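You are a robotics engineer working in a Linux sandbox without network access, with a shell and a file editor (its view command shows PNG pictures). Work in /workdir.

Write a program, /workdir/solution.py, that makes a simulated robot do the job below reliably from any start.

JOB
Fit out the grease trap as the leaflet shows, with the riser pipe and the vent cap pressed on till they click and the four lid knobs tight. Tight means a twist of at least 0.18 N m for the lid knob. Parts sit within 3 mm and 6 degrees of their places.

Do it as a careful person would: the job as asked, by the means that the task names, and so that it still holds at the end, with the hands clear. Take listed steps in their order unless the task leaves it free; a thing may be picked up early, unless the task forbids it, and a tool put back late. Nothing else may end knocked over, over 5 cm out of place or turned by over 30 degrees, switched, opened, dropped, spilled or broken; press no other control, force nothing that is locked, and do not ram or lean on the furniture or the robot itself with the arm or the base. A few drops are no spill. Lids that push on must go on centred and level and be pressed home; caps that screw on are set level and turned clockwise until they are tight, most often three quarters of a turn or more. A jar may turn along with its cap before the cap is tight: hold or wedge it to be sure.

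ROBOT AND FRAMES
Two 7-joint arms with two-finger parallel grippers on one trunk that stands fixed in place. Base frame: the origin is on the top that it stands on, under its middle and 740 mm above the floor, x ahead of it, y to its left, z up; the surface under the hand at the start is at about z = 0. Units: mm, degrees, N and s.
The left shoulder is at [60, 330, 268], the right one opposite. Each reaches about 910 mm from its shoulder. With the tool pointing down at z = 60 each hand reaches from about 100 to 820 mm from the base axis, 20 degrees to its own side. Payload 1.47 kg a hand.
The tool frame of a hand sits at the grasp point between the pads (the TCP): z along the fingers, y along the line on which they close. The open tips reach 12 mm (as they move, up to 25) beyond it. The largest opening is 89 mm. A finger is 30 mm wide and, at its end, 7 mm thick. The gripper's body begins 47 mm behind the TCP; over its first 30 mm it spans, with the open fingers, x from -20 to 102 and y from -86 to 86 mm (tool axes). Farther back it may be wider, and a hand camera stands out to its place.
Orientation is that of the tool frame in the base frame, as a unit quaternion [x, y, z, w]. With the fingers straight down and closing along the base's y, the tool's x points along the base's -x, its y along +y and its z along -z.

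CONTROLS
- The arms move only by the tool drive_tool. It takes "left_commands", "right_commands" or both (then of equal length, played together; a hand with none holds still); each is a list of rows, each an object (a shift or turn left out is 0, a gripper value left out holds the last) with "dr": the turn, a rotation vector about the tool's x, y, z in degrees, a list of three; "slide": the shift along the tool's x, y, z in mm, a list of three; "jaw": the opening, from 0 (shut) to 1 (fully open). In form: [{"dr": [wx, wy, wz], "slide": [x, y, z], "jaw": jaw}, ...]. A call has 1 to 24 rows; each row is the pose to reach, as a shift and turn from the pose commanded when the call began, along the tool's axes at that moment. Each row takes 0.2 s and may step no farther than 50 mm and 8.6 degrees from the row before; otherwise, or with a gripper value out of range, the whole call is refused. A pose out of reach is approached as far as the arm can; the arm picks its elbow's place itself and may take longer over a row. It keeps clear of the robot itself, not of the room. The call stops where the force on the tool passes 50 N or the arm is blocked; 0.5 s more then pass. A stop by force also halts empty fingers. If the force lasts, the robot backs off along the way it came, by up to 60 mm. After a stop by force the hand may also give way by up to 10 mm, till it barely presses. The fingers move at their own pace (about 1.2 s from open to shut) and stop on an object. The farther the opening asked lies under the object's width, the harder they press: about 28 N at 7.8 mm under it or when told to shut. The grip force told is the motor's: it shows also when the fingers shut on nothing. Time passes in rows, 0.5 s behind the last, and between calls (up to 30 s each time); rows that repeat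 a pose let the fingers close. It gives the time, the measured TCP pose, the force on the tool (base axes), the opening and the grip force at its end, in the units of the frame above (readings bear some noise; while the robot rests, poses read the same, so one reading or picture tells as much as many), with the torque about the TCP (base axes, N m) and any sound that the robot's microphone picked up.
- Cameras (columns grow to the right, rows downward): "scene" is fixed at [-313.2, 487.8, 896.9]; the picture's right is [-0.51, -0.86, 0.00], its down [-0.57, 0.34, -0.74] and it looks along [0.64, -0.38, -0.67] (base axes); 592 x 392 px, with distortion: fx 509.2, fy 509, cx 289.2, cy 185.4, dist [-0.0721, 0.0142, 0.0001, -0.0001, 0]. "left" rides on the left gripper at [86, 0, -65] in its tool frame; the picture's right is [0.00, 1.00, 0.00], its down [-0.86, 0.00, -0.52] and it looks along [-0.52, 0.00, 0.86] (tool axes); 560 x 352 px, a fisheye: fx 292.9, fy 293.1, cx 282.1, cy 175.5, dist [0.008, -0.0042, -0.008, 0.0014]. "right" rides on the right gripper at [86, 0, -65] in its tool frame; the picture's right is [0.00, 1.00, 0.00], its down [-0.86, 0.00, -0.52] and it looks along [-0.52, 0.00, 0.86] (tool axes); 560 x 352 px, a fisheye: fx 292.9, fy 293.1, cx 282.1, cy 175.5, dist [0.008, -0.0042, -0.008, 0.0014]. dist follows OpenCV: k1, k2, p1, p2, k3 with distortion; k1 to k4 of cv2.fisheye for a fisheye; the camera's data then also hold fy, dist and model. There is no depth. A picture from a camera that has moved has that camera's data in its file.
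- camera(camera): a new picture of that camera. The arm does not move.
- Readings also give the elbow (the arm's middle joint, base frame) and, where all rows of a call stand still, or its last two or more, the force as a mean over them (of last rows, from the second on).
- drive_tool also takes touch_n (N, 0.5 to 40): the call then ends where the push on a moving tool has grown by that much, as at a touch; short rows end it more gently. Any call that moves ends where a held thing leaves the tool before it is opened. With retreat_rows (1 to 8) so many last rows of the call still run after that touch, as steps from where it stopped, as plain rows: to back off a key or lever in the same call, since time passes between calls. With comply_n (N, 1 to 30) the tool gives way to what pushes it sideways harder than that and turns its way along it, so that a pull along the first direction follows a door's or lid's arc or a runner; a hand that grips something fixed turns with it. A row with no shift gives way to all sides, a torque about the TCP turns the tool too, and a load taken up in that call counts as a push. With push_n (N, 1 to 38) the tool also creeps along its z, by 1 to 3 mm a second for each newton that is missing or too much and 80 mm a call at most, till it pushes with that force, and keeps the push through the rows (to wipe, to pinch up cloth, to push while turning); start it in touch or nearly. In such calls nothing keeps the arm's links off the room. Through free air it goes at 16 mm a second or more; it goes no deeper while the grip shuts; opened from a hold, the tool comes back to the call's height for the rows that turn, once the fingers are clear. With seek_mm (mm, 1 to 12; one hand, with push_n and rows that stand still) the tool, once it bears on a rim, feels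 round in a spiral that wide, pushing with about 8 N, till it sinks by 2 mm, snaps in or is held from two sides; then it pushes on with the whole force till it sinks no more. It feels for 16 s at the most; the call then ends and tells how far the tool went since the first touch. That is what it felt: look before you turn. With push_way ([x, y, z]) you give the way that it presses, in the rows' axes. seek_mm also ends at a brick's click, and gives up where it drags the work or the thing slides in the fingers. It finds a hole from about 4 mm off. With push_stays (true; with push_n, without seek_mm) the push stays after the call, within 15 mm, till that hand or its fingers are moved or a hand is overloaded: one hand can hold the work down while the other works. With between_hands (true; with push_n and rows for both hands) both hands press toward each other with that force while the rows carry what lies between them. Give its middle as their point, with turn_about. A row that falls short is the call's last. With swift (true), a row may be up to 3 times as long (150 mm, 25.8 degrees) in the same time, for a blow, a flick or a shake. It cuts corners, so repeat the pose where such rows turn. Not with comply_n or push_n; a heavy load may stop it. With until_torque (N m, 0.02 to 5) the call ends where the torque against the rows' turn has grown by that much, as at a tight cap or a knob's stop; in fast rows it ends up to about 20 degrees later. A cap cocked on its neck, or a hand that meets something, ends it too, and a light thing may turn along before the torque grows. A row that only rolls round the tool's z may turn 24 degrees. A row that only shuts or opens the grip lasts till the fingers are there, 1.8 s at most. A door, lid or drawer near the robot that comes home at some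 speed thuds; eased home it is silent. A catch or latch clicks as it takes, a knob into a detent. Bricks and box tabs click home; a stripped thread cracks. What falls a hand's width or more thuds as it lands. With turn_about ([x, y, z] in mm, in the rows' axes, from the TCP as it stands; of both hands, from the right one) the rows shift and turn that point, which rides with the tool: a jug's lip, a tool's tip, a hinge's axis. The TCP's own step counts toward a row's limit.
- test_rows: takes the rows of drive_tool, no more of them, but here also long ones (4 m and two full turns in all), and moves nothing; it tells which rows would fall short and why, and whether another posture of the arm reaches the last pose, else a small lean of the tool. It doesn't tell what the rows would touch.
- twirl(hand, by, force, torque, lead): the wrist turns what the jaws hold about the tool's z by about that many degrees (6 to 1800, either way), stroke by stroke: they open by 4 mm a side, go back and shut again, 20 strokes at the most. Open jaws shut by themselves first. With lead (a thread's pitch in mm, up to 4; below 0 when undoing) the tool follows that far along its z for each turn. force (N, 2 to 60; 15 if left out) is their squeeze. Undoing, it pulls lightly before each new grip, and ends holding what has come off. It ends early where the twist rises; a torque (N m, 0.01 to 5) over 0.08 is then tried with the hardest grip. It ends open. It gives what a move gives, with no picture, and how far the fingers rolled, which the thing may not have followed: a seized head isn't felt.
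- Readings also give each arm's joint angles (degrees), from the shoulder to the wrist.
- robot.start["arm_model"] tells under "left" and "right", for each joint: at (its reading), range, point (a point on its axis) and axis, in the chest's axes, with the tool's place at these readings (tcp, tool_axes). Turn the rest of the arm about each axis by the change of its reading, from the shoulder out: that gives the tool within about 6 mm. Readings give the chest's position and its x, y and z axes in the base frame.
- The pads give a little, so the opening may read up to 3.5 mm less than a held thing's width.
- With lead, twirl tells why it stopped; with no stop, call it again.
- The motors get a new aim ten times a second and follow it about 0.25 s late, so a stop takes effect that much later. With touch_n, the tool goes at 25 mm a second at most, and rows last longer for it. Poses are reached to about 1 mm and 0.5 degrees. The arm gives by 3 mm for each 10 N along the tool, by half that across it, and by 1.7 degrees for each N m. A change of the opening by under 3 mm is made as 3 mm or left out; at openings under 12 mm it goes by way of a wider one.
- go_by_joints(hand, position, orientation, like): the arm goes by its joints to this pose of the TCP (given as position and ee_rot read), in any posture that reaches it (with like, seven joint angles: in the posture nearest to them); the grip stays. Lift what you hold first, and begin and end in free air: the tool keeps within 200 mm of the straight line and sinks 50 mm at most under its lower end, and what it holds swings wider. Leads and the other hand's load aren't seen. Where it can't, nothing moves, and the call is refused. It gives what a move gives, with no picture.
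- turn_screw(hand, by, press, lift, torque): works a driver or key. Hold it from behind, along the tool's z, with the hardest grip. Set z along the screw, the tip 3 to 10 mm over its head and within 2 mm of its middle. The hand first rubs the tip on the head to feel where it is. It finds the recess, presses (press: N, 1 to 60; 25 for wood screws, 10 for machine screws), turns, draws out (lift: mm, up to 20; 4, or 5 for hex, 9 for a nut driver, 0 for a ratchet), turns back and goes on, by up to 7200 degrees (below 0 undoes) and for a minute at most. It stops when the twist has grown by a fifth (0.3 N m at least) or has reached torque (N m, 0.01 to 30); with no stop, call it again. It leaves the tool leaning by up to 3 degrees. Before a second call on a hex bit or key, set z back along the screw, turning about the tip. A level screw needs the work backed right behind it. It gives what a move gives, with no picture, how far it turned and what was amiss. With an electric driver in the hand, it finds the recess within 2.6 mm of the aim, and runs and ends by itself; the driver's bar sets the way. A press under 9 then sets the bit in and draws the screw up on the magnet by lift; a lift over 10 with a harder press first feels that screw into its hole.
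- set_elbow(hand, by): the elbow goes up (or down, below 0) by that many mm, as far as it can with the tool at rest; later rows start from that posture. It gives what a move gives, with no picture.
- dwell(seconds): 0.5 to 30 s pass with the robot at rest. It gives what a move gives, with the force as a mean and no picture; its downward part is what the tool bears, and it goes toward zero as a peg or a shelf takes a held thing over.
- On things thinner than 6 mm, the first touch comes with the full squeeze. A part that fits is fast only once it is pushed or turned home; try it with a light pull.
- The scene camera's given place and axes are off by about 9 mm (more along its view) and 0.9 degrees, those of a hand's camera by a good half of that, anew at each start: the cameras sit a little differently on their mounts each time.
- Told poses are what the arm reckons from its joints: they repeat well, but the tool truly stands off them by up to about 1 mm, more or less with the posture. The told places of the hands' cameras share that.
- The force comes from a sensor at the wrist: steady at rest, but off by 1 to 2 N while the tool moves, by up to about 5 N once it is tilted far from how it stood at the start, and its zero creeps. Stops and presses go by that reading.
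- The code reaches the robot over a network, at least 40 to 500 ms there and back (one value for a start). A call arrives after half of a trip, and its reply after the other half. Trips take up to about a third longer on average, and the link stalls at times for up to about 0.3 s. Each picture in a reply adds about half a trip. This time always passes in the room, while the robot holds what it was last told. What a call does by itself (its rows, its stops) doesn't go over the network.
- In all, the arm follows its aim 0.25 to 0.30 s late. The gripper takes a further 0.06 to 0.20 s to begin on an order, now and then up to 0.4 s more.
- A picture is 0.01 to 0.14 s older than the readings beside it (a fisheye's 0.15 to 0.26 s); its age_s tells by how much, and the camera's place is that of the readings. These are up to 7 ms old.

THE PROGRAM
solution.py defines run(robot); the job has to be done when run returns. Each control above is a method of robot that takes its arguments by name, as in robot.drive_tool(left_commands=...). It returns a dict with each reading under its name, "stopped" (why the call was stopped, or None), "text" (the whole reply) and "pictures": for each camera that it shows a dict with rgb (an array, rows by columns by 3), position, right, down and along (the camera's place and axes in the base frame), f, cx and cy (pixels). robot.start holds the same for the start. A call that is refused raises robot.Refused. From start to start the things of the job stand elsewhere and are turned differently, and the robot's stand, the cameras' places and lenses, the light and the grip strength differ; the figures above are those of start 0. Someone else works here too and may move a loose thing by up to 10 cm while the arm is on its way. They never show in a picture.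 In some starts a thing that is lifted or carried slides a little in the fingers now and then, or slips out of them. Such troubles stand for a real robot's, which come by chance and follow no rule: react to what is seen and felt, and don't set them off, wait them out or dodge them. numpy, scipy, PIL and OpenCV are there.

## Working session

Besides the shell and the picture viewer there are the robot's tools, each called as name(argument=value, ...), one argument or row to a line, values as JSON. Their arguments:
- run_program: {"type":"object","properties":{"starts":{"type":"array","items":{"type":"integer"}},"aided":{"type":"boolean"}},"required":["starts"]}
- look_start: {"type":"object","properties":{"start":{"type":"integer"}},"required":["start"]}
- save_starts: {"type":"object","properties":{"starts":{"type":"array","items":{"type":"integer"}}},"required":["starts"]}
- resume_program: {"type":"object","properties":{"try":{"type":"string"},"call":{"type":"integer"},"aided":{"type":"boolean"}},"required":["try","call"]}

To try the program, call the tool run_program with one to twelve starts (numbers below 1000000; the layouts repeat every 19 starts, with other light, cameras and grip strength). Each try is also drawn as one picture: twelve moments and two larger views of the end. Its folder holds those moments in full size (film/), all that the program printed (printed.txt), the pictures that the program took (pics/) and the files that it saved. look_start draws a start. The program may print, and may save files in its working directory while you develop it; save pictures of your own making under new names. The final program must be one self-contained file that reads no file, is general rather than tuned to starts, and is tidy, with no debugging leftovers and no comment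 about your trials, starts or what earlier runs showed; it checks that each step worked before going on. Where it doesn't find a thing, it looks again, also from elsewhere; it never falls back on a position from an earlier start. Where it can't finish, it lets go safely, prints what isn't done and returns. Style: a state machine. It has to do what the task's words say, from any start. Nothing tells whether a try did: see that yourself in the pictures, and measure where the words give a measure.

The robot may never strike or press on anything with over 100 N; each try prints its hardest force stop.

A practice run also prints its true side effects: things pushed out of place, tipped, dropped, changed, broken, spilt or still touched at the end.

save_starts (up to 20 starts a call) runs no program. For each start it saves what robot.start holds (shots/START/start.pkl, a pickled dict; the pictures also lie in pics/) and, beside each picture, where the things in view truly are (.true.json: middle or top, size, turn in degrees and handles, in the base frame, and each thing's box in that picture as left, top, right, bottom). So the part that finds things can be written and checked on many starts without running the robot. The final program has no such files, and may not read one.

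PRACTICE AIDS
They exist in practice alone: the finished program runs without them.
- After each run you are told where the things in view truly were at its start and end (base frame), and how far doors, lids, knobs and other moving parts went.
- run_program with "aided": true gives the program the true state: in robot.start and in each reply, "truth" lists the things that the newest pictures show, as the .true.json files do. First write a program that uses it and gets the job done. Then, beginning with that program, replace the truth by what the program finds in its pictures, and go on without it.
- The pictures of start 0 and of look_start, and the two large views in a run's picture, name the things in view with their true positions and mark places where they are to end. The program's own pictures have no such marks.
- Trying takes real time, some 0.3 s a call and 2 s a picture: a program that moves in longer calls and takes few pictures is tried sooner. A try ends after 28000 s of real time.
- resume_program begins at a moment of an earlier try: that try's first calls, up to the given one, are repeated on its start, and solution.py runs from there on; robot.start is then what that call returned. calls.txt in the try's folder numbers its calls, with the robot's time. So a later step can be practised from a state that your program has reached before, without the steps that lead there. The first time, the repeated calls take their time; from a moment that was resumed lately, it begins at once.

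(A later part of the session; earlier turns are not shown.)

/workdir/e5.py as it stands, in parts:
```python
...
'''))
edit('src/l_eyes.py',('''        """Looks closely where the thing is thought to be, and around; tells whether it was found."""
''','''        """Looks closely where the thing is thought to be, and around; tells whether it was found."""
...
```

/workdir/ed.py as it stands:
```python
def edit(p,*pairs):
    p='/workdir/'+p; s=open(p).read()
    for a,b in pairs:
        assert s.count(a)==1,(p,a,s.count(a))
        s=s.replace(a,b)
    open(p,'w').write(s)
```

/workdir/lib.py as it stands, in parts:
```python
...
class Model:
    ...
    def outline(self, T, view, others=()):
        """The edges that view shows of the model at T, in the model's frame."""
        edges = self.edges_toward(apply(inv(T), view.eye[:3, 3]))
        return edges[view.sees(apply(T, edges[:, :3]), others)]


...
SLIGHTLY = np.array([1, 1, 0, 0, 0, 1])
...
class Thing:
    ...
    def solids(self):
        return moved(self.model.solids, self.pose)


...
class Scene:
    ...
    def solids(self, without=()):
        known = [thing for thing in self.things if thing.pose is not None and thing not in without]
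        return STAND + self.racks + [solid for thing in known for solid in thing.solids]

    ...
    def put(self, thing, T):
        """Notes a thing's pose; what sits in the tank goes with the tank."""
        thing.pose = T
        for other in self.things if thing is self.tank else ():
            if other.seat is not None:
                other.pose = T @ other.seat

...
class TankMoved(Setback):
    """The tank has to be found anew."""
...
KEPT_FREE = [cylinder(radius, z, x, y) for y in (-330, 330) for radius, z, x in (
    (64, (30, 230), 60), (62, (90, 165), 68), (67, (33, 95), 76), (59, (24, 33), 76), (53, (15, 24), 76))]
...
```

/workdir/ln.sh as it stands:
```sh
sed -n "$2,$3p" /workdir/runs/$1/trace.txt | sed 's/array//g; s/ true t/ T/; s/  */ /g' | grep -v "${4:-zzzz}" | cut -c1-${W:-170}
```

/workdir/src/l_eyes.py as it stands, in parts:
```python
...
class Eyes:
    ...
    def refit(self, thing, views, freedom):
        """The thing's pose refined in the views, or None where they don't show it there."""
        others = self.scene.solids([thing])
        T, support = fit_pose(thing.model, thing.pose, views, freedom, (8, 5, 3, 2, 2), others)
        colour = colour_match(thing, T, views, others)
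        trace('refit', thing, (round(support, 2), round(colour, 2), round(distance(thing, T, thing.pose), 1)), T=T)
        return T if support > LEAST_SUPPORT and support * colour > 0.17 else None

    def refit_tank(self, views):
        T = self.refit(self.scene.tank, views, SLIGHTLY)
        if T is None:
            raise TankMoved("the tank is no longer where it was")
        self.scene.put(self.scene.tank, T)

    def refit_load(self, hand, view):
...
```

resume_program(
  try="036_start108",
  call=335,
  aided=true,
)

```text
start 108: the program ran to its end; ended at 1650 s after 253 calls; force stops 0; side effects: none; picture: runs/041_start108/film.png
truly, at the start (base frame, mm): grease trap tank middle [295.0, 131.0, 67.0], turned 175.0 degrees; inlet baffle middle [397.0, 545.0, 59.0], turned -78.0 degrees; outlet baffle middle [407.0, 496.0, 57.0], turned -78.0 degrees; strainer basket middle [410.0, 367.0, 59.0], turned 108.0 degrees; trap lid middle [320.0, -157.0, 38.0], turned 14.0 degrees; riser pipe middle [340.0, 655.0, 19.0], turned 132.0 degrees; lid knob middle [79.0, 542.0, 10.0], turned 55.0 degrees; lid knob middle [73.0, 246.0, 10.0], turned 23.0 degrees; lid knob middle [279.0, 508.0, 18.0], turned -23.0 degrees; lid knob middle [309.0, 336.0, 18.0], turned -103.0 degrees; vent cap middle [303.0, 389.0, 18.0], turned -85.0 degrees; trap parts board middle [356.0, 450.0, 17.0], turned -78.0 degrees; leaflet middle [603.0, 140.0, 133.0], turned -90.0 degrees; trap lid board middle [320.0, -157.0, 9.0], turned -76.0 degrees
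truly, at the end (base frame, mm): grease trap tank middle [295.0, 131.0, 67.0], turned 175.0 degrees; trap lid middle [294.0, 130.0, 138.0], turned 175.0 degrees; lid knob middle [403.0, 206.0, 131.0], turned 36.0 degrees; lid knob middle [387.0, 37.0, 131.0], turned -119.0 degrees; lid knob middle [204.0, 225.0, 131.0], turned 108.0 degrees; lid knob middle [187.0, 56.0, 131.0], turned 30.0 degrees; vent cap middle [205.0, 138.0, 134.0], turned -82.0 degrees
truly, parts that move: green trial tile slides from 0 (shut) to 4 (open) mm: 0 at the start, 0 to 0 on the way, 0 at the end; tile snapper lever turns from 0 (shut) to 55 (open) degrees: -0 at the start, -0 to -0 on the way, -0 at the end; cream trial tile slides from 0 (shut) to 4 (open) mm: 0 at the start, 0 to 0 on the way, 0 at the end; snapper wheel stem slides from 0 (shut) to 4 (open) mm: -0 at the start, -0 to -0 on the way, -0 at the end
DONE knob [([403.0, 206.0, 131.0], 35.0, 0), ([387.0, 37.0, 131.0], -120.0, 0), ([279.0, 508.0, 18.0], -23.0, 0), ([309.0, 336.0, 18.0], -103.0, 0)] setbacks 0 plans 1
DONE knob [([403.0, 206.0, 131.0], 36.0, 0), ([387.0, 37.0, 131.0], -120.0, 0), ([279.0, 508.0, 18.0], -23.0, 0), ([187.0, 56.0, 131.0], 30.0, 0)] setbacks 0 plans 1
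DONE knob [([403.0, 206.0, 131.0], 36.0, 0), ([387.0, 37.0, 131.0], -119.0, 0), ([204.0, 225.0, 131.0], 108.0, 0), ([187.0, 56.0, 131.0], 30.0, 0)] setbacks 0 plans 1
Setback in INSERT: the left hand was stopped on its way: stopped (left hand): the held thing left the tool; the commanded pose is now the measured one
Setback in RECOVER: the cap slipped out of the fingers
DONE cap [([205.0, 138.0, 134.0], -82.0, 0)] setbacks 2 plans 2
The grease trap is fitted out.
```

```bash
cd /workdir; bash ln.sh 040_start105 1 95 "RECOVER\|LOCATE\|way " | cut -c1-175; cat s1.txt | grep -v "^START.*\[\]" | cut -c1-150 | head -70
```

```text
 324 inspect knob [(0.5, 0.68), (0.4, 0.68)] at [159.3 355.5 13.5] t90.0 err [-0.7 0.5 0.5] T90
[324 t686 cpu1] PLAN knob
 plan knob left lean 90 w 20 cost 21.6 (9.7 1.7) op 29 31 spot [ 136. -130. 14.] tilt 89
[324 t686 cpu34] PICK knob
 329 refit knob (0.71, 0.98, 2.2) at [158.5 354.1 13.5] t90.0 err [-1.5 -0.9 0.5] T90
 333 gripped left 20.1 
[337 t739 cpu34] SET_DOWN knob
 341 load knob [(0.7, [2.2, 0.8, -2.2, 0.0, 0.0, 0.0]), (0.72, [2.8, 0.8, -2.8, -0.0, 4.0, 0.0])] at [ 139. -121. 201.9] t90.0 err [ 1. -1. 1.9] T90
 343 set down left 0.7 
 352 inspect knob [(0.46, 0.61), (0.09, 0.19), (0.36, 0.6)] at [ 135.6 -119.1 13.5] t90.0 err [ 0.6 -0.1 0.5] T90
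[352 t771 cpu35] PLAN knob
 plan knob left lean 90 w 27 cost 16.7 (4.0 3.6) op 46 38 seat+0 [420. 40. 124.] tilt 0
[352 t771 cpu48] PICK knob
 357 refit knob (0.54, 1.0, 1.0) at [ 134.8 -119. 13.5] t90.0 err [-0.2 -0. 0.5] T90
 360 gripped left 26.0 
[362 t805 cpu48] INSERT knob
 366 load knob [(0.45, [-0.4, 0.4, 1.1, -0.0, -0.0, -0.0]), (0.53, [-0.2, 0.6, 0.6, -0.0, -2.9, -0.0])] at [419.7 39.2 290.5] t0.1 err [-0.3 -0.8 0.5] T0
 366 refit closed tank (0.0, 0.0, 0.0) at [334.8 -59.8 67. ] t0.0 err [-0.2 0.2 0. ] T0 dyaw 0.0
Setback in INSERT: the tank is no longer where it was
 375 inspect closed tank [(0.53, 0.6), (0.39, 0.65)] at [335.4 -60.3 67. ] t0.0 err [ 0.4 -0.3 0. ] T0 dyaw -179.8
 plan knob left lean 90 w 27 cost 17.3 (4.0 3.8) op 46 38 seat+0 [420. 40. 124.] tilt 0
[375 t829 cpu51] INSERT knob
 381 load knob [(0.46, [-0.0, 0.0, 0.0, 0.0, 0.0, 0.0]), (0.53, [0.5, 0.1, -0.8, -0.0, -3.3, -0.0])] at [420. 40. 290.7] t0.1 err [ 0. -1. 0.7] T0
 381 refit closed tank (0.0, 0.0, 0.0) at [335.4 -60.3 67. ] t0.0 err [ 0.4 -0.3 0. ] T0 dyaw 0.3
Setback in INSERT: the tank is no longer where it was
 390 inspect closed tank [(0.53, 0.59), (0.38, 0.64)] at [335.5 -60.4 67. ] t0.0 err [ 0.5 -0.4 0. ] T0 dyaw -179.7
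 plan knob left lean 90 w 27 cost 17.6 (4.0 4.0) op 46 38 spot [ 135. -129. 12.] tilt 90
[390 t863 cpu54] SET_DOWN knob
 397 load knob [(0.52, [-0.4, 0.1, 0.5, 0.0, -0.0, -0.0]), (0.54, [-0.2, 0.1, 0.0, -0.0, -1.8, -0.0])] at [ 135.6 -118.5 198.4] t90.0 err [-0.4 0.5 0.4] T90
 399 set down left 0.2 
 408 inspect knob [(0.49, 0.64), (0.08, 0.19), (0.37, 0.62)] at [ 136.7 -119.6 13.5] t90.0 err [-0.3 -0.6 0.5] T90
[408 t909 cpu55] PLAN knob
 plan knob left lean 90 w 27 cost 16.7 (4.0 3.6) op 46 38 seat+0 [420. 40. 124.] tilt 0
[408 t909 cpu68] PICK knob
 413 refit knob (0.54, 1.0, 1.5) at [ 135.5 -119.5 13.5] t90.0 err [-1.5 -0.5 0.5] T90
 416 gripped left 26.0 
[418 t943 cpu69] INSERT knob
 422 load knob [(0.47, [-0.1, 0.7, 0.7, -0.0, 0.0, 0.0]), (0.55, [0.2, 0.6, 0.2, -0.0, -2.7, -0.0])] at [418.7 38.7 290.2] t0.0 err [-1.3 -1.3 1.2] T1
 422 refit closed tank (0.0, 0.0, 0.0) at [335.5 -60.4 67. ] t0.0 err [ 0.5 -0.4 0. ] T0 dyaw 0.4
Setback in INSERT: the tank is no longer where it was
 431 inspect closed tank [(0.54, 0.6), (0.39, 0.66)] at [335.4 -60.5 67. ] t0.0 err [ 0.4 -0.5 -0. ] T0 dyaw -179.7
 plan knob left lean 90 w 27 cost 17.2 (4.0 3.7) op 46 38 seat+0 [420. 40. 125.] tilt 0
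[431 t968 cpu71] INSERT knob
 437 load knob [(0.46, [-0.2, -0.0, 0.3, -0.0, -0.0, -0.0]), (0.54, [0.6, -0.0, -0.9, 0.0, -3.2, -0.0])] at [419.7 39.3 290.3] t0.2 err [-0.3 -0.7 1.3] T1
 437 refit closed tank (0.0, 0.0, 0.0) at [335.4 -60.5 67. ] t0.0 err [ 0.4 -0.5 0. ] T0 dyaw 0.3
Setback in INSERT: the tank is no longer where it was
 446 inspect closed tank [(0.47, 0.53), (0.35, 0.58)] at [335.7 -60.4 67. ] t0.0 err [ 0.7 -0.4 -0. ] T0 dyaw -179.7
 plan knob left lean 90 w 27 cost 17.3 (4.0 3.7) op 46 38 seat+0 [420. 40. 125.] tilt 0
[446 t1002 cpu74] INSERT knob
 452 load knob [(0.47, [0.1, -0.0, -0.1, 0.0, 0.0, 0.0]), (0.53, [0.5, -0.0, -0.8, 0.0, -2.7, -0.0])] at [420.5 40.8 290.4] t0.0 err [-0.5 -1.2 1.4] T1
 452 refit closed tank (0.0, 0.0, 0.0) at [335.6 -60.4 67. ] t0.0 err [ 0.6 -0.4 0. ] T0 dyaw 0.2
Setback in INSERT: the tank is no longer where it was
 461 inspect closed tank [(0.49, 0.55), (0.36, 0.6)] at [335.3 -60.6 67. ] t0.0 err [ 0.3 -0.6 0. ] T0 dyaw -179.7
 plan knob left lean 90 w 27 cost 17.6 (4.0 4.0) op 46 38 spot [ 136. -129. 12.] tilt 90
[461 t1036 cpu77] SET_DOWN knob
 468 load knob [(0.52, [-0.1, 0.1, 0.1, 0.0, 0.0, -0.0]), (0.55, [0.1, 0.1, -0.3, 0.0, -1.8, -0.0])] at [ 136.4 -119. 198.7] t89.7 err [-0.6 1. -0.3] T90
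 470 set down left 0.1 
 479 inspect knob [(0.48, 0.63), (0.15, 0.32), (0.36, 0.6)] at [ 138. -119.5 13.5] t90.0 err [-0. 0.5 0.5] T90
[479 t1083 cpu79] PLAN knob
 plan knob left lean -75 w 27 cost 16.1 (4.6 4.0) op 46 38 seat+0 [250. 39. 124.] tilt 0
[479 t1083 cpu88] PICK knob
 484 refit knob (0.72, 0.9, 0.4) at [ 137.9 -119.9 13.5] t90.0 err [-0.1 0.1 0.5] T90
 487 gripped left 26.0 
[489 t1117 cpu88] INSERT knob
 493 load knob [(0.8, [-2.5, 0.6, 1.8, 0.0, 0.0, -0.0]), (0.81, [-2.1, 0.6, 1.4, 0.0, 0.2, -0.0])] at [251.1 39.3 207.3] t0.2 err [ 1.1 0.3 -1.7] T0
 493 refit closed tank (0.54, 1.0, 1.0) at [335.7 -60.1 67. ] t0.0 err [ 0.7 -0.1 0. ] T0 dyaw 0.2
 497 load knob [(0.8, [0.4, 0.0, -0.4, 0.0, -0.0, -0.0]), (0.8, [0.6, 0.0, -0.5, 0.0, 0.0, -0.0])] at [250.7 39.5 156.8] t0.2 err [ 0.7 0.5 -1.2] T0
 497 refit closed tank (0.58, 1.0, 0.5) at [335.9 -60.1 67. ] t0.0 err [ 0.9 -0.1 0. ] T0 dyaw 0.3
 499 inserted left ((2.9), ([-0.7, -0.7, 0.5])) 
[502 t1132 cpu89] SCREW knob
 508 refit closed tank (0.5, 0.96, 2.9) at [335.1 -59.3 67. ] t0.0 err [0.1 0.7 0. ] T0 dyaw -0.3
 508 refit knob (0.68, 0.89, 4.5) at [250.5 39.2 135.1] t0.0 err [ 0.5 -0.8 0.1] T0
 508 refit knob (0.67, 0.9, 1.8) at [250.5 39.3 135.2] t0.0 err [ 0.5 -0.7 0.2] T0
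 513 twirl left (True, (2.2), (4.2)) [(156.0, 131.0)]
 515 twirl left [False, True] [(137.0, 131.0)]
[518 t1276 cpu89] VERIFY knob
 524 refit closed tank (0.58, 0.98, 2.4) at [335.1 -59.6 67. ] t0.0 err [0.1 0.4 0. ] T0 dyaw 0.5
 524 refit knob (0.69, 0.86, 1.5) at [249. 39.8 132.2] t3.3 err [-1. -0.2 1.2] T0
 524 verify knob (([-0.3 , 0.16, 1.21]), 3.3, 0.0) 
[524 t1283 cpu89] CHOOSE knob
DONE knob [([250.0, 40.0, 131.0], 137.0, 0), ([368.0, 459.0, 10.0], -179.0, 0), ([161.0, 102.0, 10.0], -102.0, 0), ([470.0, 153.0, 18.0], -64.0, 0)] setbacks 6 plans 5
   outlet baffle vant l 2 0.1s l lean0 cost 11.4(1.6,8.4) op31 0.3s
   riser vant l 2 0.1s l lean45 cost 11.1(4.0,2.1) op56 ->spot [160. 468.] t0 7.6s
   riser vant l 2 0.2s l lean90 cost 15.3(3.5,1.3) op71 ->spot [530. 252.] t89 7.8s
   riser vant l 2 0.2s l lean0 cost 4.4(2.0,2.4) op56 3.6s
   knob vant l 2 0.2s r lean30 cost 11.5(5.0,3.5) op46 7.9s
   riser vant l 2 0.2s l lean90 cost 15.3(3.5,1.3) op71 ->spot [582. 252.] t89 7.7s
   riser vant r 2 0.2s l lean0 cost 4.7(1.8,2.4) op56 0.5s
   riser vant l 2 0.2s l lean90 cost 14.0(2.1,1.3) op71 ->spot [630. 300.] t89 48.8s
   riser vant l 2 0.1s l lean-60 cost 15.4(3.0,1.5) op56 ->spot [604. 228.] t0 8.7s
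   riser vant l 2 0.2s l lean0 cost 4.0(1.8,2.1) op56 0.2s
   riser vant l 2 0.2s l lean90 cost 15.4(4.7,1.2) op56 ->spot [556. 226.] t89 20.0s
   riser vant l 2 0.2s l lean0 cost 4.3(2.0,2.4) op56 3.8s
   riser vant l 2 0.2s l lean-90 cost 17.2(4.7,1.1) op58 ->spot [556. 226.] t89 17.5s
   riser vant l 2 0.2s l lean0 cost 4.3(2.0,2.4) op56 3.6s
   riser vant r 2 0.3s r lean-75 cost 24.3(10.1,4.2) op46 ->spot [ 568. -552.] t0 14.2s
   riser vant r 2 0.3s r lean90 cost 13.2(1.0,1.7) op71 ->spot [582. 252.] t89 53.6s
   riser vant r 2 0.1s l lean0 cost 4.6(1.8,2.4) op56 0.5s
   riser vant l 2 0.2s l lean45 cost 13.0(5.9,2.2) op56 ->spot [136. 504.] t0 6.9s
   outlet baffle vant l 2 0.1s l lean0 cost 12.5(1.1,9.8) op31 0.3s
   riser vant l 2 0.2s l lean120 cost 19.9(3.7,1.7) op58 ->spot [198. 576.] t89 14.4s
   riser vant l 2 0.1s l lean45 cost 11.8(5.2,2.2) op56 ->spot [136. 504.] t0 7.5s
   riser vant l 2 0.2s l lean15 cost 10.3(5.1,2.1) op56 1.0s
   outlet baffle vant l 2 0.2s l lean0 cost 11.7(1.2,9.0) op31 0.7s
   riser vant l 2 0.2s l lean-105 cost 16.2(1.9,1.3) op58 ->spot [604. 238.] t89 23.7s
   riser vant l 2 0.1s l lean0 cost 5.8(1.7,4.1) op56 0.9s
   riser vant l 2 0.2s l lean90 cost 17.4(3.4,1.5) op71 ->spot [136. -94.] t89 52.1s
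   riser vant l 2 0.3s l lean-75 cost 19.8(6.1,4.2) op56 ->spot [604. 300.] t0 31.2s
   riser vant l 2 0.1s l lean0 cost 4.0(1.9,2.1) op56 0.5s
   riser vant l 2 0.2s l lean45 cost 16.0(7.9,3.1) op56 ->spot [ 148. -192.] t0 19.5s
   riser vant l 2 0.2s l lean90 cost 14.2(2.2,1.5) op71 ->spot [ 136. -146.] t89 88.0s
   riser vant l 2 0.3s r lean-75 cost 19.6(5.4,4.2) op56 ->spot [ 604. -516.] t0 32.4s
   riser vant r 2 0.1s r lean0 cost 4.8(1.8,2.9) op56 0.5s
   riser vant l 2 0.2s l lean90 cost 15.5(3.5,1.5) op71 ->spot [ 136. -146.] t89 78.2s
   riser vant l 2 0.3s l lean-75 cost 19.8(6.1,4.2) op56 ->spot [604. 348.] t0 48.3s
   riser vant l 2 0.1s l lean0 cost 3.9(1.9,1.9) op56 0.2s
   knob vant l 2 0.2s NO PLAN !!!!! 5.1s
   riser vant l 2 0.3s l lean105 cost 23.4(5.0,5.4) op58 ->spot [ 136. -146.] t89 66.8s
   riser vant l 2 0.3s r lean-75 cost 22.6(6.2,3.4) op56 ->spot [148.  24.] t0 33.6s
   riser vant r 2 0.2s r lean0 cost 6.0(1.7,2.8) op56 1.9s
   outlet baffle vant r 2 0.2s r lean0 cost 11.9(0.9,9.5) op31 0.6s
   riser vant l 2 0.2s l lean-60 cost 14.3(4.5,3.3) op56 ->spot [148.  24.] t0 19.9s
   riser vant r 2 0.4s r lean-75 cost 21.2(5.0,6.2) op56 ->spot [280.  60.] t0 19.2s
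   outlet baffle vant l 2 0.2s l lean0 cost 11.4(1.5,8.4) op31 0.8s
   riser vant r 2 0.3s r lean90 cost 12.4(1.8,1.1) op56 ->spot [110. 108.] t89 55.3s
   riser vant r 2 0.3s r lean0 cost 3.8(1.1,2.8) op56 0.4s
   outlet baffle vant l 2 0.1s l lean0 cost 12.7(1.5,9.6) op31 0.5s
   knob vant l 1 0.2s r lean30 cost 14.7(6.5,4.7) op46 8.6s
   riser vant r 2 0.1s r lean0 cost 4.3(2.0,1.8) op56 0.5s
   riser vant l 2 0.2s l lean75 cost 16.1(4.2,1.9) op58 ->spot [ 162. -120.] t89 107.0s
   riser vant l 2 0.2s l lean-75 cost 23.2(5.6,5.1) op56 ->spot [ 556. -348.] t0 23.4s
   riser vant r 2 0.1s r lean0 cost 3.5(1.4,1.5) op56 0.2s
   outlet baffle vant l 2 0.2s l lean0 cost 11.0(1.6,7.9) op31 0.7s
   knob vant l 2 0.2s l lean15 cost 11.8(6.1,2.0) op46 7.8s
   riser vant l 2 0.2s l lean-60 cost 19.6(5.4,7.7) op56 ->spot [ 136. -120.] t0 30.5s
   riser vant l 2 0.2s l lean90 cost 17.9(4.0,1.5) op71 ->spot [136. -94.] t89 30.0s
   riser vant l 2 0.3s l lean-75 cost 19.8(6.1,4.2) op56 ->spot [604. 300.] t0 30.9s
   riser vant l 2 0.1s l lean0 cost 4.0(1.9,2.1) op56 0.5s
   riser vant l 2 0.2s l lean90 cost 17.9(4.0,1.5) op71 ->spot [ 136. -146.] t89 32.0s
   riser vant l 2 0.3s r lean-75 cost 19.6(5.4,4.2) op56 ->spot [ 568. -540.] t0 34.3s
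   riser vant r 2 0.1s r lean0 cost 4.6(1.7,2.9) op56 0.5s
   riser vant r 2 0.3s r lean90 cost 14.8(2.5,1.7) op71 ->spot [582. 252.] t89 62.8s
   riser vant r 2 0.2s l lean0 cost 4.7(1.8,2.4) op56 0.5s
   riser vant r 2 0.3s r lean90 cost 14.8(2.5,1.7) op71 ->spot [530. 252.] t89 29.3s
   riser vant l 2 0.2s l lean0 cost 4.4(2.0,2.4) op56 3.8s
   riser vant l 2 0.1s l lean-60 cost 15.0(7.0,1.5) op56 ->spot [604. 348.] t0 21.5s
   riser vant l 2 0.3s r lean-75 cost 26.1(10.2,2.9) op46 ->spot [ 136. -564.] t0 25.3s
```

```bash
cd /workdir && grep -n "NO PLAN\|route None\|NO SCREW\|Error\|START" s1.txt | grep -B1 "NO PLAN\|route None\|NO SCREW\|Error" | cut -c1-170; tail -2 s1.txt | cut -c1-100; cat src/e_fit.py
```

```text
53:START 10 0 []
57:   knob vant l 2 0.2s NO PLAN !!!!! 5.1s
START 18 1 []
   riser vant l 2 0.3s r lean-75 cost 26.1(10.2,2.9) op46 ->spot [ 136. -564.] t0 25.3s


# ---------------------------------------------------------------------------
# Fitting a model's edges to pictures
# ---------------------------------------------------------------------------

@dataclass
class Model:
    """A thing in its own frame: origin in the middle of its foot, z up."""
    name: str
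    solids: list
    edges: np.ndarray
    barrels: list = field(default_factory=list)     # cylinders whose flanks count as edges
    marks: list = field(default_factory=list)       # pairs of points and a colour that tell its ends apart
    painted: int = None                             # how many of the solids bear its colour, if not all

    @cached_property
    def skin(self):
        return skin(self.solids, 12)

    @cached_property
    def middle(self):
        return (self.skin.min(axis=0) + self.skin.max(axis=0)) / 2

    @cached_property
    def radius(self):
        return np.linalg.norm(self.skin - self.middle, axis=1).max()

    @cached_property
    def paint(self):
        """Points just under its coloured surface."""
        points = skin(self.solids[:self.painted], 6 if self.painted else 12)
        return points + 0.15 * ((points.min(axis=0) + points.max(axis=0)) / 2 - points)

    def edges_toward(self, eye):
        """The edges that the model itself doesn't hide from eye, all in its own frame."""
        edges = np.vstack([self.edges] + [flanks(barrel, eye) for barrel in self.barrels])
        for solid in self.solids:
            edges = edges[~solid.hides(edges[:, :3], eye, -0.45)]
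        return edges

    def outline(self, T, view, others=()):
        """The edges that view shows of the model at T, in the model's frame."""
        edges = self.edges_toward(apply(inv(T), view.eye[:3, 3]))
        return edges[view.sees(apply(T, edges[:, :3]), others)]


def placed(T, edges):
    return np.hstack([apply(T, edges[:, :3]), edges[:, 3:] @ T[:3, :3].T])


# How far a fit may move a pose: shifts in mm, then turns in degrees.
SLIDE = np.array([20, 20, 0, 0, 0, 0])
SLIGHTLY = np.array([1, 1, 0, 0, 0, 1])
PLANAR = np.array([20, 20, 0, 0, 0, 20])
FREE = np.array([20, 20, 10, 5, 5, 20])
TUMBLING = np.array([20, 20, 20, 15, 15, 20])


def fit_pose(model, T, views, freedom, reaches=(6, 4, 2.5, 2), others=(), axes=np.eye(3)):
    """Moves the model from T onto the edges in the views.

    Gives the pose and its support, the share of its visible edges that the pictures bear out."""
    free = np.asarray(freedom) > 0
    stiffness = np.diag(1 / np.asarray(freedom, float)[free] ** 2)
    tones = [view.tones for view in views]
    total, support = np.zeros(6), 0.0
    for reach in reaches:
        centre = apply(T, model.middle)
        rows, misses, strengths = [], [], []
        for view, tone in zip(views, tones):
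            edges = placed(T, model.outline(T, view, others))
            if len(edges) < 8:
                continue
            found, normal, strength = search_edges(view, tone, edges, reach)
            pixels = view.project(edges[:, :3])
            slope = np.stack([np.sum((view.project(edges[:, :3] + step) - pixels) * normal, axis=1)
                              for step in np.eye(3)], axis=1)
            rows.append(np.hstack([slope @ axes, np.radians(np.cross(edges[:, :3] - centre, slope)) @ axes]))
            misses.append(np.sum((found - pixels) * normal, axis=1))
            strengths.append(strength)
        if not rows:
            return T, 0.0
        J, miss, strength = np.vstack(rows)[:, free], np.concatenate(misses), np.concatenate(strengths)
        step = np.zeros(free.sum())
        for scale in np.geomspace(reach, reach / 3, 5):
            weight = strength / (1 + ((miss - J @ step) / scale) ** 2) ** 2
            step = np.linalg.solve((J.T * weight) @ J + stiffness, (J.T * weight) @ miss - stiffness @ total[free])
        support = float(np.mean(strength * np.exp(-((miss - J @ step) / 1.2) ** 2)))
        six = np.zeros(6)
        six[free] = step
        total += six
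        frame = pose(centre, axes)
        T = frame @ twist(six) @ inv(frame) @ T
    return T, support
```

```bash
cd /workdir && python3 - <<'E'
from ed import edit
edit('src/l_eyes.py',
('''        T = self.refit(self.scene.tank, views, SLIGHTLY)
        if T is None:
            raise TankMoved("the tank is no longer where it was")
        self.scene.put(self.scene.tank, T)
''','''        """Refines the tank's pose, if the views take in enough of it."""
        tank = self.scene.tank
        if sum(len(tank.model.outline(tank.pose, view, self.scene.solids([tank]))) for view in views) < 30:
            return
        T = self.refit(tank, views, SLIGHTLY)
        if T is None:
            raise TankMoved("the tank is no longer where it was")
        self.scene.put(tank, T)
'''))
E
bash ln.sh 036_start110 1 200 | cut -c1-170 | grep -v "stock\|way \(tank\|lid\)" | head -60; python3 q1.py 036_start110 60 80 | cut -c1-250
```

```text
[0 t0 cpu0] SURVEY 
 53 way riser (5.2, (5.2)) at [316.3 23.7 27.3] t90.0 err [0.3 0.7 0.3] T92
[53 t91 cpu48] CHOOSE 
[53 t91 cpu48] LOCATE riser
 59 inspect riser [(0.37, 0.49), (0.1, 0.19), (0.3, 0.49)] at [316. 23.4 27.3] t90.0 err [0. 0.4 0.3] T92
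 59 way riser (3.2, (7.2)) at [316. 23.4 27.3] t90.0 err [0. 0.4 0.3] T92
[59 t129 cpu49] PLAN riser
 plan riser right lean -75 w 37 cost 18.3 (4.5 4.3) op 56 48 spot [ 592. -504. 0.] tilt 0
[59 t129 cpu69] PICK riser
 64 refit riser (0.44, 1.0, 1.3) at [315.8 24.4 27.3] t90.0 err [-0.2 1.4 0.3] T92
 64 way riser (1.0, (5.0)) at [315.8 24.4 27.3] t90.0 err [-0.2 1.4 0.3] T92
 68 gripped right 35.7 
[70 t172 cpu69] SET_DOWN riser
Setback in SET_DOWN: the riser slipped out of the fingers
[75 t178 cpu69] RECOVER riser
[75 t178 cpu69] LOCATE riser
A view was left out: the right hand was stopped on its way: stopped (right hand): the held thing left the tool; the commanded pose is now the measured one
 86 inspect riser [(0.0, 0.02), (0.05, 0.09), (0.05, 0.15), ((0.08), 0.3), ((0.09), 0.27), ((0.09), 0.23), ((0.07), 0.19)] at [ 382.3 -273.9 30. ] t90.0 err [-251.7 70.1 
 149 inspect riser [(0.06, 0.13), (0.05, 0.16), (0.04, 0.09), (0.01, 0.08), (0.0, 0.0), (0.0, 0.0), ((0.0), -0.15), ((0.0), -0.15), ((0.0), -0.15), ((0.0), -0.15)] at [ 3
 152 inspect riser [(0.11, 0.24), (0.08, 0.18), (0.05, 0.11), (0.03, 0.06), (0.01, 0.34), (0.0, 0.0), (0.0, 0.0), ((0.0), -0.15), ((0.0), -0.15), ((0.0), -0.15), ((0.0), 
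 161 inspect riser [(0.07, 0.17), (0.06, 0.22), (0.0, 0.11), (0.0, 0.0), (0.0, 0.0), ((0.01), 0.27), ((0.06), 0.09), ((0.05), 0.08), ((0.0), -0.15)] at [ 402. -717.4 26. 
 173 inspect riser [(0.09, 0.19), (0.09, 0.2), (0.08, 0.19), (0.0, 0.0), (0.27, 0.45), ((0.05), 0.38), ((0.05), 0.38), ((0.0), -0.15), ((0.0), -0.15)] at [ 355.6 -253.4 9
 173 way riser (0.0, (0.0)) at [ 355.6 -253.4 92.5] t0.0 err [-278.4 90.6 63.5] T0
 173 refit lid (0.0, 0.0, 0.0) at [ 313.9 -495.1 37.5] t0.0 err [-0.1 -0.1 -0.5] T0 dyaw -0.2
 173 inspect lid [(0.0, 0.0)] at [ 313.9 -495.1 37.5] t0.0 err [-0.1 -0.1 -0.5] T0 dyaw -0.2
 180 inspect riser [(0.07, 0.12)] at [ 354.2 -253.5 92.5] t0.0 err [-279.8 90.5 63.5] T0
 189 inspect riser [(0.07, 0.11)] at [ 355.1 -256.4 92.5] t0.0 err [-278.9 87.6 63.5] T0
 251 inspect riser [(0.07, 0.16), (0.04, 0.14), (0.13, 0.23), (0.03, 0.06), (0.19, 0.32), ((0.12), 0.24), ((0.13), 0.24), ((0.12), 0.2), ((0.1), 0.14)] at [ 393.6 -259.6 
 251 way riser (-0.0, (0.0)) at [ 393.6 -259.6 98.1] t179.5 err [-240.4 84.4 69.1] T0
 251 refit lid (0.65, 1.0, 4.0) at [ 310.1 -494.3 37.5] t0.0 err [-3.9 0.7 -0.5] T0 dyaw -0.2
 258 inspect riser [(0.05, 0.09)] at [ 391.6 -260.5 98.1] t179.5 err [-242.4 83.5 69.1] T0
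 267 inspect riser [(0.07, 0.11)] at [ 391.4 -261.2 98.1] t179.5 err [-242.6 82.8 69.1] T0
 277 inspect riser [(0.07, 0.19), (0.03, 0.08), (0.01, 0.04), (0.01, 0.05), (0.03, 0.06), (0.0, 0.0), (0.0, 0.0), ((0.09), 0.38), ((0.1), 0.31), ((0.09), 0.3), ((0.09), 0
A view was left out: there is no clear way for the left hand
A view was left out: there is no clear way for the left hand
 280 refused left (([-72., -38., 41., 115., 28., 111., 24.]), ([ -6., -95., 30., 155., 48., 130., 45.])) 
 282 refused left (([-56., -57., 38., 125., 33., 120., 29.]), ([ -6., -95., 30., 155., 48., 130., 45.])) 
 283 refused left (([-56., -57., 38., 125., 33., 120., 29.]), ([-44., -84., 36., 152., 37., 120., 33.])) 
A view was left out: there is no clear way for the left hand
A view was left out: there is no clear way for the left hand
 293 inspect riser [(0.01, 0.08), (0.0, 0.0), (0.0, 0.0), ((0.02), 0.37), ((0.02), 0.36), ((0.06), 0.25), ((0.06), 0.24)] at [ 390.4 -277.1 30. ] t90.0 err [-243.6 66.9 1
Setback in LOCATE: the riser is nowhere to be seen
[293 t638 cpu172] RECOVER riser
[293 t638 cpu172] LOCATE riser
 356 inspect riser [(0.07, 0.15), (0.04, 0.14), (0.04, 0.09), (0.03, 0.11), (0.01, 0.08), (0.0, 0.0), (0.0, 0.0), ((0.0), -0.15), ((0.0), -0.15), ((0.0), -0.15), ((0.0), 
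 359 inspect riser [(0.12, 0.25), (0.08, 0.18), (0.04, 0.1), (0.04, 0.1), (0.01, 0.33), (0.0, 0.0), (0.0, 0.0), ((0.0), -0.15), ((0.0), -0.15), ((0.0), -0.15), ((0.0), -0
 368 inspect riser [(0.06, 0.23), (0.06, 0.16), (0.0, 0.1), (0.0, 0.0), (0.0, 0.0), ((0.02), 0.33), ((0.01), 0.23), ((0.07), 0.1), ((0.06), 0.08)] at [ 447.7 -269.2 30. ]
 380 inspect riser [(0.09, 0.18), (0.09, 0.19), (0.02, 0.09), (0.09, 0.21), (0.0, 0.0), (0.25, 0.42), ((0.07), 0.38), ((0.0), -0.15), ((0.0), -0.15), ((0.0), -0.15)] at [
 380 way riser (0.0, (0.0)) at [ 354.7 -254.5 92.5] t0.0 err [-279.3 89.5 63.5] T0
 380 refit lid (0.0, 0.0, 0.0) at [ 313.9 -495.1 37.5] t0.0 err [-0.1 -0.1 -0.5] T0 dyaw -0.2
 380 inspect lid [(0.0, 0.0)] at [ 313.9 -495.1 37.5] t0.0 err [-0.1 -0.1 -0.5] T0 dyaw -0.2
 387 inspect riser [(0.07, 0.11)] at [ 355. -253.5 92.5] t0.0 err [-279. 90.5 63.5] T0
 396 inspect riser [(0.08, 0.14)] at [ 354.5 -254.7 92.5] t0.0 err [-279.5 89.3 63.5] T0
 457 inspect riser [(0.08, 0.2), (0.03, 0.08), (0.01, 0.04), (0.01, 0.04), (0.03, 0.07), (0.0, 0.0), (0.0, 0.0), ((0.09), 0.39), ((0.09), 0.37), ((0.11), 0.3), ((0.1), 0.
 467 refused right (([-34., -53., 14., 150., 9., 99., -12.]), ([-134., -45., 0., 149., -4., 93., -14.])) 
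 471 inspect riser [(0.07, 0.14), (0.06, 0.23), (0.0, 0.0), (0.0, 0.0), ((0.06), 0.26), ((0.08), 0.19), ((0.15), 0.15), ((0.13), 0.13)] at [ 246.6 -144.1 30. ] t90.0 err 
 479 inspect riser [(0.04, 0.16), (0.01, 0.06), (0.0, 0.0), (0.0, 0.0), ((0.02), 0.36), ((0.06), 0.17), ((0.03), 0.13), ((0.03), 0.11)] at [ 388.4 -276. 30. ] t90.0 err [
A view was left out: there is no clear way for the right hand
A view was left out: there is no clear way for the right hand
 490 inspect riser [(0.12, 0.21), (0.09, 0.19), (0.03, 0.09), (0.03, 0.07), (0.06, 0.11), (0.0, 0.0), (0.0, 0.0), ((0.04), 0.17), ((0.06), 0.15), ((0.06), 0.15), ((0.03),
60 go_by_joints right {'to': [305.0, 42.0, 222.0]} t 152.9 [305.5, 42.4, 222.1] [51.0, -3.0, 15.0, 123.0, -22.0, 64.0, -28.0] F [-0.3, -0.3, -0.6] op 88.7 
61 drive_tool right {'rows': (1, {'jaw': 0.6})} t 154.6 [305.6, 42.2, 221.9] [51.0, -3.0, 15.0, 123.0, -22.0, 64.0, -28.0] F [-0.5, -0.4, -0.5] op 56.0 right joints allow a turn about the tool's z of: [200.0, -140.0]
62 drive_tool right {'touch_n': 6.0, 'rows': (7, {'slide': [40.5, -41.9, 123.1], 'dr': [0.0, 0.0, 0.0]})} t 160.8 [296.9, 46.7, 86.3] [51.0, 11.0, 15.0, 130.0, -33.0, 46.0, -14.0] F [-0.4, -0.2, -0.7] op 56.0 right joints allow a turn about the tool'
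63 dwell right {'seconds': 0.5} t 162.0 [296.9, 46.8, 86.7] [51.0, 10.0, 15.0, 131.0, -33.0, 46.0, -14.0] F [-0.2, -0.3, -0.7] op 56.0 
64 camera right {'camera': 'right'} t None None 0 F None op None taken
65 drive_tool right {'rows': (1, {'slide': [0.7, -0.5, -0.3], 'dr': [-0.3, 0.3, -1.2]})} t 163.4 [296.2, 47.4, 86.5] [51.0, 10.0, 15.0, 131.0, -34.0, 46.0, -15.0] F [-0.3, -0.3, -0.6] op 56.0 right joints allow a turn about the tool's z of: [190.0, -
66 drive_tool right {'touch_n': 4.0, 'rows': (2, {'slide': [3.8, -3.9, 14.0], 'dr': [0.0, -0.0, 0.0]})} t 164.8 [296.0, 47.8, 71.4] [51.0, 12.0, 14.0, 131.0, -36.0, 44.0, -13.0] F [-0.2, -0.4, -0.6] op 56.0 right joints allow a turn about the tool's 
67 drive_tool right {'touch_n': 4.0, 'rows': (3, {'slide': [0.0, 0.0, 28.0], 'dr': [0.0, 0.0, 0.0]})} t 166.6 [304.5, 42.6, 45.1] [51.0, 16.0, 13.0, 132.0, -40.0, 41.0, -10.0] F [-0.3, -0.5, -0.5] op 56.0 right joints allow a turn about the tool's z 
68 drive_tool right {'rows': (1, {'jaw': 0.0})} t 168.4 [304.4, 42.5, 45.2] [51.0, 16.0, 13.0, 132.0, -40.0, 40.0, -10.0] F [-0.5, -0.3, -0.5] op 35.7 right joints allow a turn about the tool's z of: [190.0, -170.0]
69 drive_tool right {'touch_n': 18, 'rows': (4, {'slide': [-7.5, 7.8, -28.0], 'dr': [0.0, 0.0, 0.0]})} t 170.3 [305.0, 43.0, 75.5] [50.0, 12.0, 14.0, 131.0, -36.0, 44.0, -14.0] F [-0.4, -0.3, -1.4] op 35.7 right joints allow a turn about the tool's z
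70 drive_tool right {'rows': (5, {'slide': [-36.8, 38.0, -137.2], 'dr': [0.0, 0.0, 0.0]})} t 172.1 [304.6, 42.6, 222.2] [49.0, -3.0, 17.0, 123.0, -22.0, 63.0, -29.0] F [-0.7, -0.5, -1.1] op 35.7 right joints allow a turn about the tool's z of: [200.0
71 go_by_joints right {'to': [409.0, -128.0, 191.0]} t 174.1 [408.4, -128.3, 190.8] [13.0, 5.0, 12.0, 116.0, 9.0, 78.0, -66.0] F [-0.4, -0.3, -0.1] op 35.1 
72 go_by_joints right {'to': [488.0, -286.0, 232.0]} t 175.8 [487.9, -285.9, 232.4] [-20.0, 12.0, 4.0, 110.0, 41.0, 93.0, -104.0] F [-0.1, -0.6, -0.2] op 35.1 
73 go_by_joints right {'to': [587.0, -522.0, 232.0]} t 177.3 [586.6, -522.6, 232.7] [-44.0, 42.0, 0.0, 78.0, 61.0, 106.0, -129.0] F [-0.3, -0.1, -1.1] op 31.9 heard: thud
74 dwell right {'seconds': 0.5} t 178.5 [586.9, -522.5, 231.7] [-44.0, 42.0, 0.0, 78.0, 61.0, 106.0, -129.0] F [-0.3, -0.2, -0.7] op 0.0 
75 camera right {'camera': 'right'} t None None 0 F None op None taken
76 go_by_joints right {'to': [635.0, -528.0, 275.0]} t 179.7 [586.9, -522.4, 231.6] [-44.0, 42.0, 0.0, 78.0, 61.0, 106.0, -129.0] F [-0.4, -0.5, -0.7] op 0.0 stopped (right hand): the held thing left the tool; the commanded pose is now the measured o
77 go_by_joints right {'to': [635.0, -528.0, 275.0]} t 183.6 [634.7, -527.8, 274.4] [-17.0, 27.0, -2.0, 73.0, 1.0, 80.0, 11.0] F [-0.1, -0.4, -0.7] op 0.0 
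78 drive_tool right {'rows': (1, {'jaw': 1.0})} t 185.7 [634.7, -527.8, 274.3] [-17.0, 27.0, -2.0, 73.0, 1.0, 80.0, 10.0] F [-0.2, -0.2, -0.5] op 88.7 right joints allow a turn about the tool's z of: [170.0, -200.0]
79 dwell right {'seconds': 0.5} t 186.9 [634.7, -527.8, 274.3] [-17.0, 27.0, -2.0, 73.0, 1.0, 80.0, 10.0] F [-0.2, -0.3, -0.4] op 88.7 
80 camera right {'camera': 'right'} t None None 0 F None op None taken
[(73, 'thud')]
```

View /workdir/runs/036_start110/film.png

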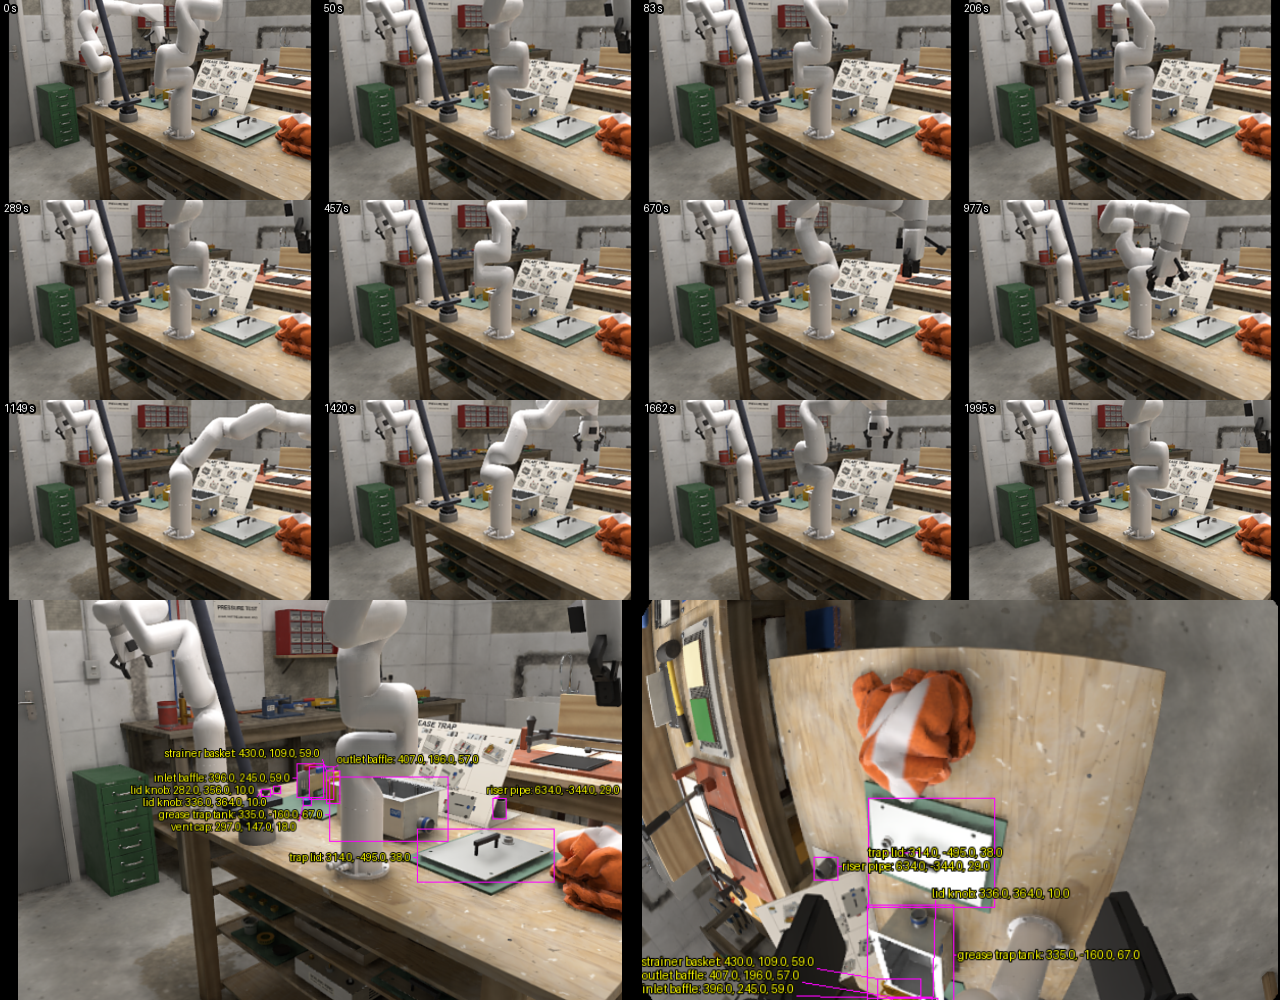

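```bash
cd /workdir && for d in runs/02[0-9]_* runs/03[0-6]_* runs/04*; do [ -f $d/trace.txt ] || continue; [ -f $d/base.txt ] && b=R || b=F; if grep -q DROPPED $d/trace.txt; then continue; fi; echo "$(basename $d) $b $(grep -o "the [a-z ]* slipped" $d/trace.txt | tr '\n' ',') $(grep -c Setback $d/trace.txt) $(grep -h "fitted out\|Not done" $d/trace.txt | cut -c1-40)"; done; bash ln.sh 036_start112 17 140 "RECOVER\|LOCATE\|way \|refit\|load" | cut -c1-170 | head -60
```

```text
020_start19 R  0 
021_start19 R  0 
022_start61 F  2 The grease trap is fitted out.
022_start66 F  0 The grease trap is fitted out.
023_start58 F  1 The grease trap is fitted out.
023_start59 F  0 The grease trap is fitted out.
023_start62 F  0 The grease trap is fitted out.
023_start65 F the riser slipped,the riser slipped, 3 The grease trap is fitted out.
023_start68 F  0 The grease trap is fitted out.
023_start69 F  0 The grease trap is fitted out.
023_start71 F  0 The grease trap is fitted out.
023_start72 F the riser slipped, 9 Not done: riser, inlet baffle, outlet ba
023_start73 F  5 The grease trap is fitted out.
023_start75 F the riser slipped, 2 The grease trap is fitted out.
023_start79 F  1 The grease trap is fitted out.
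023_start80 F the outlet baffle slipped, 9 Not done: outlet baffle, basket, lid, kn
024_start69 R the riser slipped, 0 
025_start69 R the inlet baffle slipped, 0 
026_start69 R the inlet baffle slipped, 0 
027_start69 R the basket slipped, 0 
029_start69 R  9 Not done: lid, knob, knob, knob, knob, c
030_start69 R  0 Not done: lid, knob, knob, knob, knob, c
033_start59 R  0 Not done: inlet baffle, outlet baffle, b
034_start62 R  0 Not done: inlet baffle, outlet baffle, b
035_start68 R  0 Not done: inlet baffle, outlet baffle, b
036_start101 F  0 The grease trap is fitted out.
036_start102 F  0 The grease trap is fitted out.
036_start103 F  1 The grease trap is fitted out.
036_start104 F  1 The grease trap is fitted out.
036_start105 F  11 Not done: knob, knob, knob, knob, cap
036_start108 F  11 Not done: knob, knob, knob, cap
036_start110 F the riser slipped, 5 Not done: riser, inlet baffle, outlet ba
036_start112 F the riser slipped,the inlet baffle slipped, 13 Not done: inlet baffle, outlet baffle, b
036_start113 F  1 The grease trap is fitted out.
036_start95 F  0 The grease trap is fitted out.
036_start96 F  0 The grease trap is fitted out.
036_start99 F  0 The grease trap is fitted out.
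040_start105 R  5 The grease trap is fitted out.
041_start108 R the cap slipped, 2 The grease trap is fitted out.
[53 t87 cpu45] CHOOSE 
 62 inspect riser [(0.36, 0.45), (0.08, 0.13), (0.03, 0.1), (0.01, 0.03), (0.27, 0.45)] at [499.8 451.1 19.3] t90.0 err [-1.2 0.1 0.3] T92
[62 t134 cpu47] PLAN riser
 plan riser left lean -60 w 37 cost 9.4 (2.0 1.4) op 56 48 spot [604. 252. 0.] tilt 0
[62 t134 cpu49] PICK riser
 70 gripped left 37.2 
[72 t158 cpu49] SET_DOWN riser
Setback in SET_DOWN: the left hand was stopped on its way: stopped (left hand): the held thing left the tool; the commanded pose is now the measured one
 83 inspect riser [(0.38, 0.47), (0.07, 0.13), (0.03, 0.05), (0.0, 0.03), (0.0, 0.0), (0.0, 0.0), ((0.04), 0.57), ((0.04), 0.54), ((0.07), 0.03), ((0.0), -0.15)] at [558.
 89 inspect riser [(0.37, 0.46), (0.05, 0.1), (0.04, 0.09), (0.02, 0.05), (0.27, 0.46)] at [558. 383.8 19.3] t90.0 err [-1. -0.2 0.3] T92
[89 t193 cpu57] PLAN riser
 plan riser left lean 75 w 37 cost 10.6 (1.8 1.3) op 56 48 spot [604. 370. 20.] tilt 89
[89 t193 cpu92] PICK riser
 97 gripped left 37.2 
[99 t242 cpu93] SET_DOWN riser
 104 set down left -3.4 
 113 inspect riser [(0.37, 0.47), (0.19, 0.39), (0.1, 0.17), (0.05, 0.12), (0.26, 0.43)] at [604.1 395. 19.3] t90.0 err [-0.9 -0. 0.3] T92
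[113 t275 cpu94] PLAN riser
 plan riser left lean -60 w 37 cost 9.4 (1.9 1.4) op 56 48 spot [604. 252. 0.] tilt 0
[113 t275 cpu97] PICK riser
 121 gripped left 37.2 
[123 t300 cpu97] SET_DOWN riser
 128 set down left 0.8 
 138 inspect riser [(0.38, 0.57), (0.06, 0.12), (0.22, 0.54)] at [605. 252.2 26. ] t0.0 err [-0. 0.2 0. ] T0
[138 t332 cpu98] PLAN riser
 plan riser left lean 0 w 37 cost 2.6 (1.1 1.5) op 56 48 seat+0 [375. -67. 60.] tilt 0
[138 t332 cpu98] PICK riser
 147 gripped left 37.2 
[149 t356 cpu99] INSERT riser
 159 inserted left ((10.8), ([0.2, 0.3, 0.4])) 
 160 pushed left 10.6 
[164 t381 cpu99] PRESS riser
 171 press touch left 1.2 
 172 press left (14, (0.8), False, ([-2.1, 3.1, 13.9]), 25.2) 
 173 press left (24, (-1.1), True, ([-5.8, 6.4, 23.4]), 27.6) 
[175 t399 cpu99] VERIFY riser
 181 verify riser (([0.29, 0.04, 0.26]), 0.4, 0.0) 
[181 t406 cpu100] CHOOSE riser
 187 inspect inlet baffle [(0.52, 0.6), (0.08, 0.27), (0.35, 0.6)] at [392.7 344.3 59. ] t0.0 err [-0.3 0.3 0. ] T0 dyaw 0.4
[187 t415 cpu102] PLAN inlet baffle
 plan inlet baffle left lean 0 w 12 cost 3.0 (1.8 1.2) op 31 23 seat+0 [241. -47. 13.] tilt 0
[187 t415 cpu102] PICK inlet baffle
 195 gripped left 11.5 
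[197 t436 cpu102] INSERT inlet baffle
Setback in INSERT: the left hand was stopped on its way: stopped (left hand): the held thing left the tool; the commanded pose is now the measured one
 208 inspect inlet baffle [(0.0, 0.14), (0.0, 0.14), (0.0, 0.16), (0.33, 0.52), (0.0, 0.13)] at [263. -57.2 9.1] t80.3 err [-1. 1.8 -5.9] T87 dyaw 0.4
 214 inspect inlet baffle [(0.36, 0.61)] at [263.2 -57.8 9.1] t80.3 err [-0.8 1.2 -5.9] T87 dyaw 0.3
[214 t473 cpu110] PLAN inlet baffle
[214 t473 cpu125] DRAG inlet baffle
 214 drag left (([302.36, -65.86, 49.96]), 0, ([ 0., 22., 0.])) 
 220 dragged left (([303.1, -47.7, 40.7]), ([ 0.1, -3.3, 8.3]), '') 
 233 inspect inlet baffle [(0.42, 0.74), (0.01, 0.2), (0.01, 0.19), (0.41, 0.64)] at [263.2 -37.4 9.1] t80.3 err [-0.8 0.6 -5.9] T87 dyaw 0.4
 239 inspect inlet baffle [(0.37, 0.63)] at [263.3 -37.4 9.1] t80.3 err [-0.7 0.6 -5.9] T87 dyaw 0.5
[239 t539 cpu130] PLAN inlet baffle
Setback in PLAN: no hand can take the inlet baffle as it lies
 245 inspect inlet baffle [(0.36, 0.62)] at [263.1 -37. 9.1] t80.3 err [-0.9 1. -5.9] T87 dyaw 0.8
[245 t576 cpu173] PLAN inlet baffle
Setback in PLAN: no hand can take the inlet baffle as it lies
 251 inspect inlet baffle [(0.36, 0.63)] at [263.3 -37.2 9.1] t80.3 err [-0.7 0.8 -5.9] T87 dyaw 0.8
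[251 t614 cpu215] PLAN inlet baffle
```

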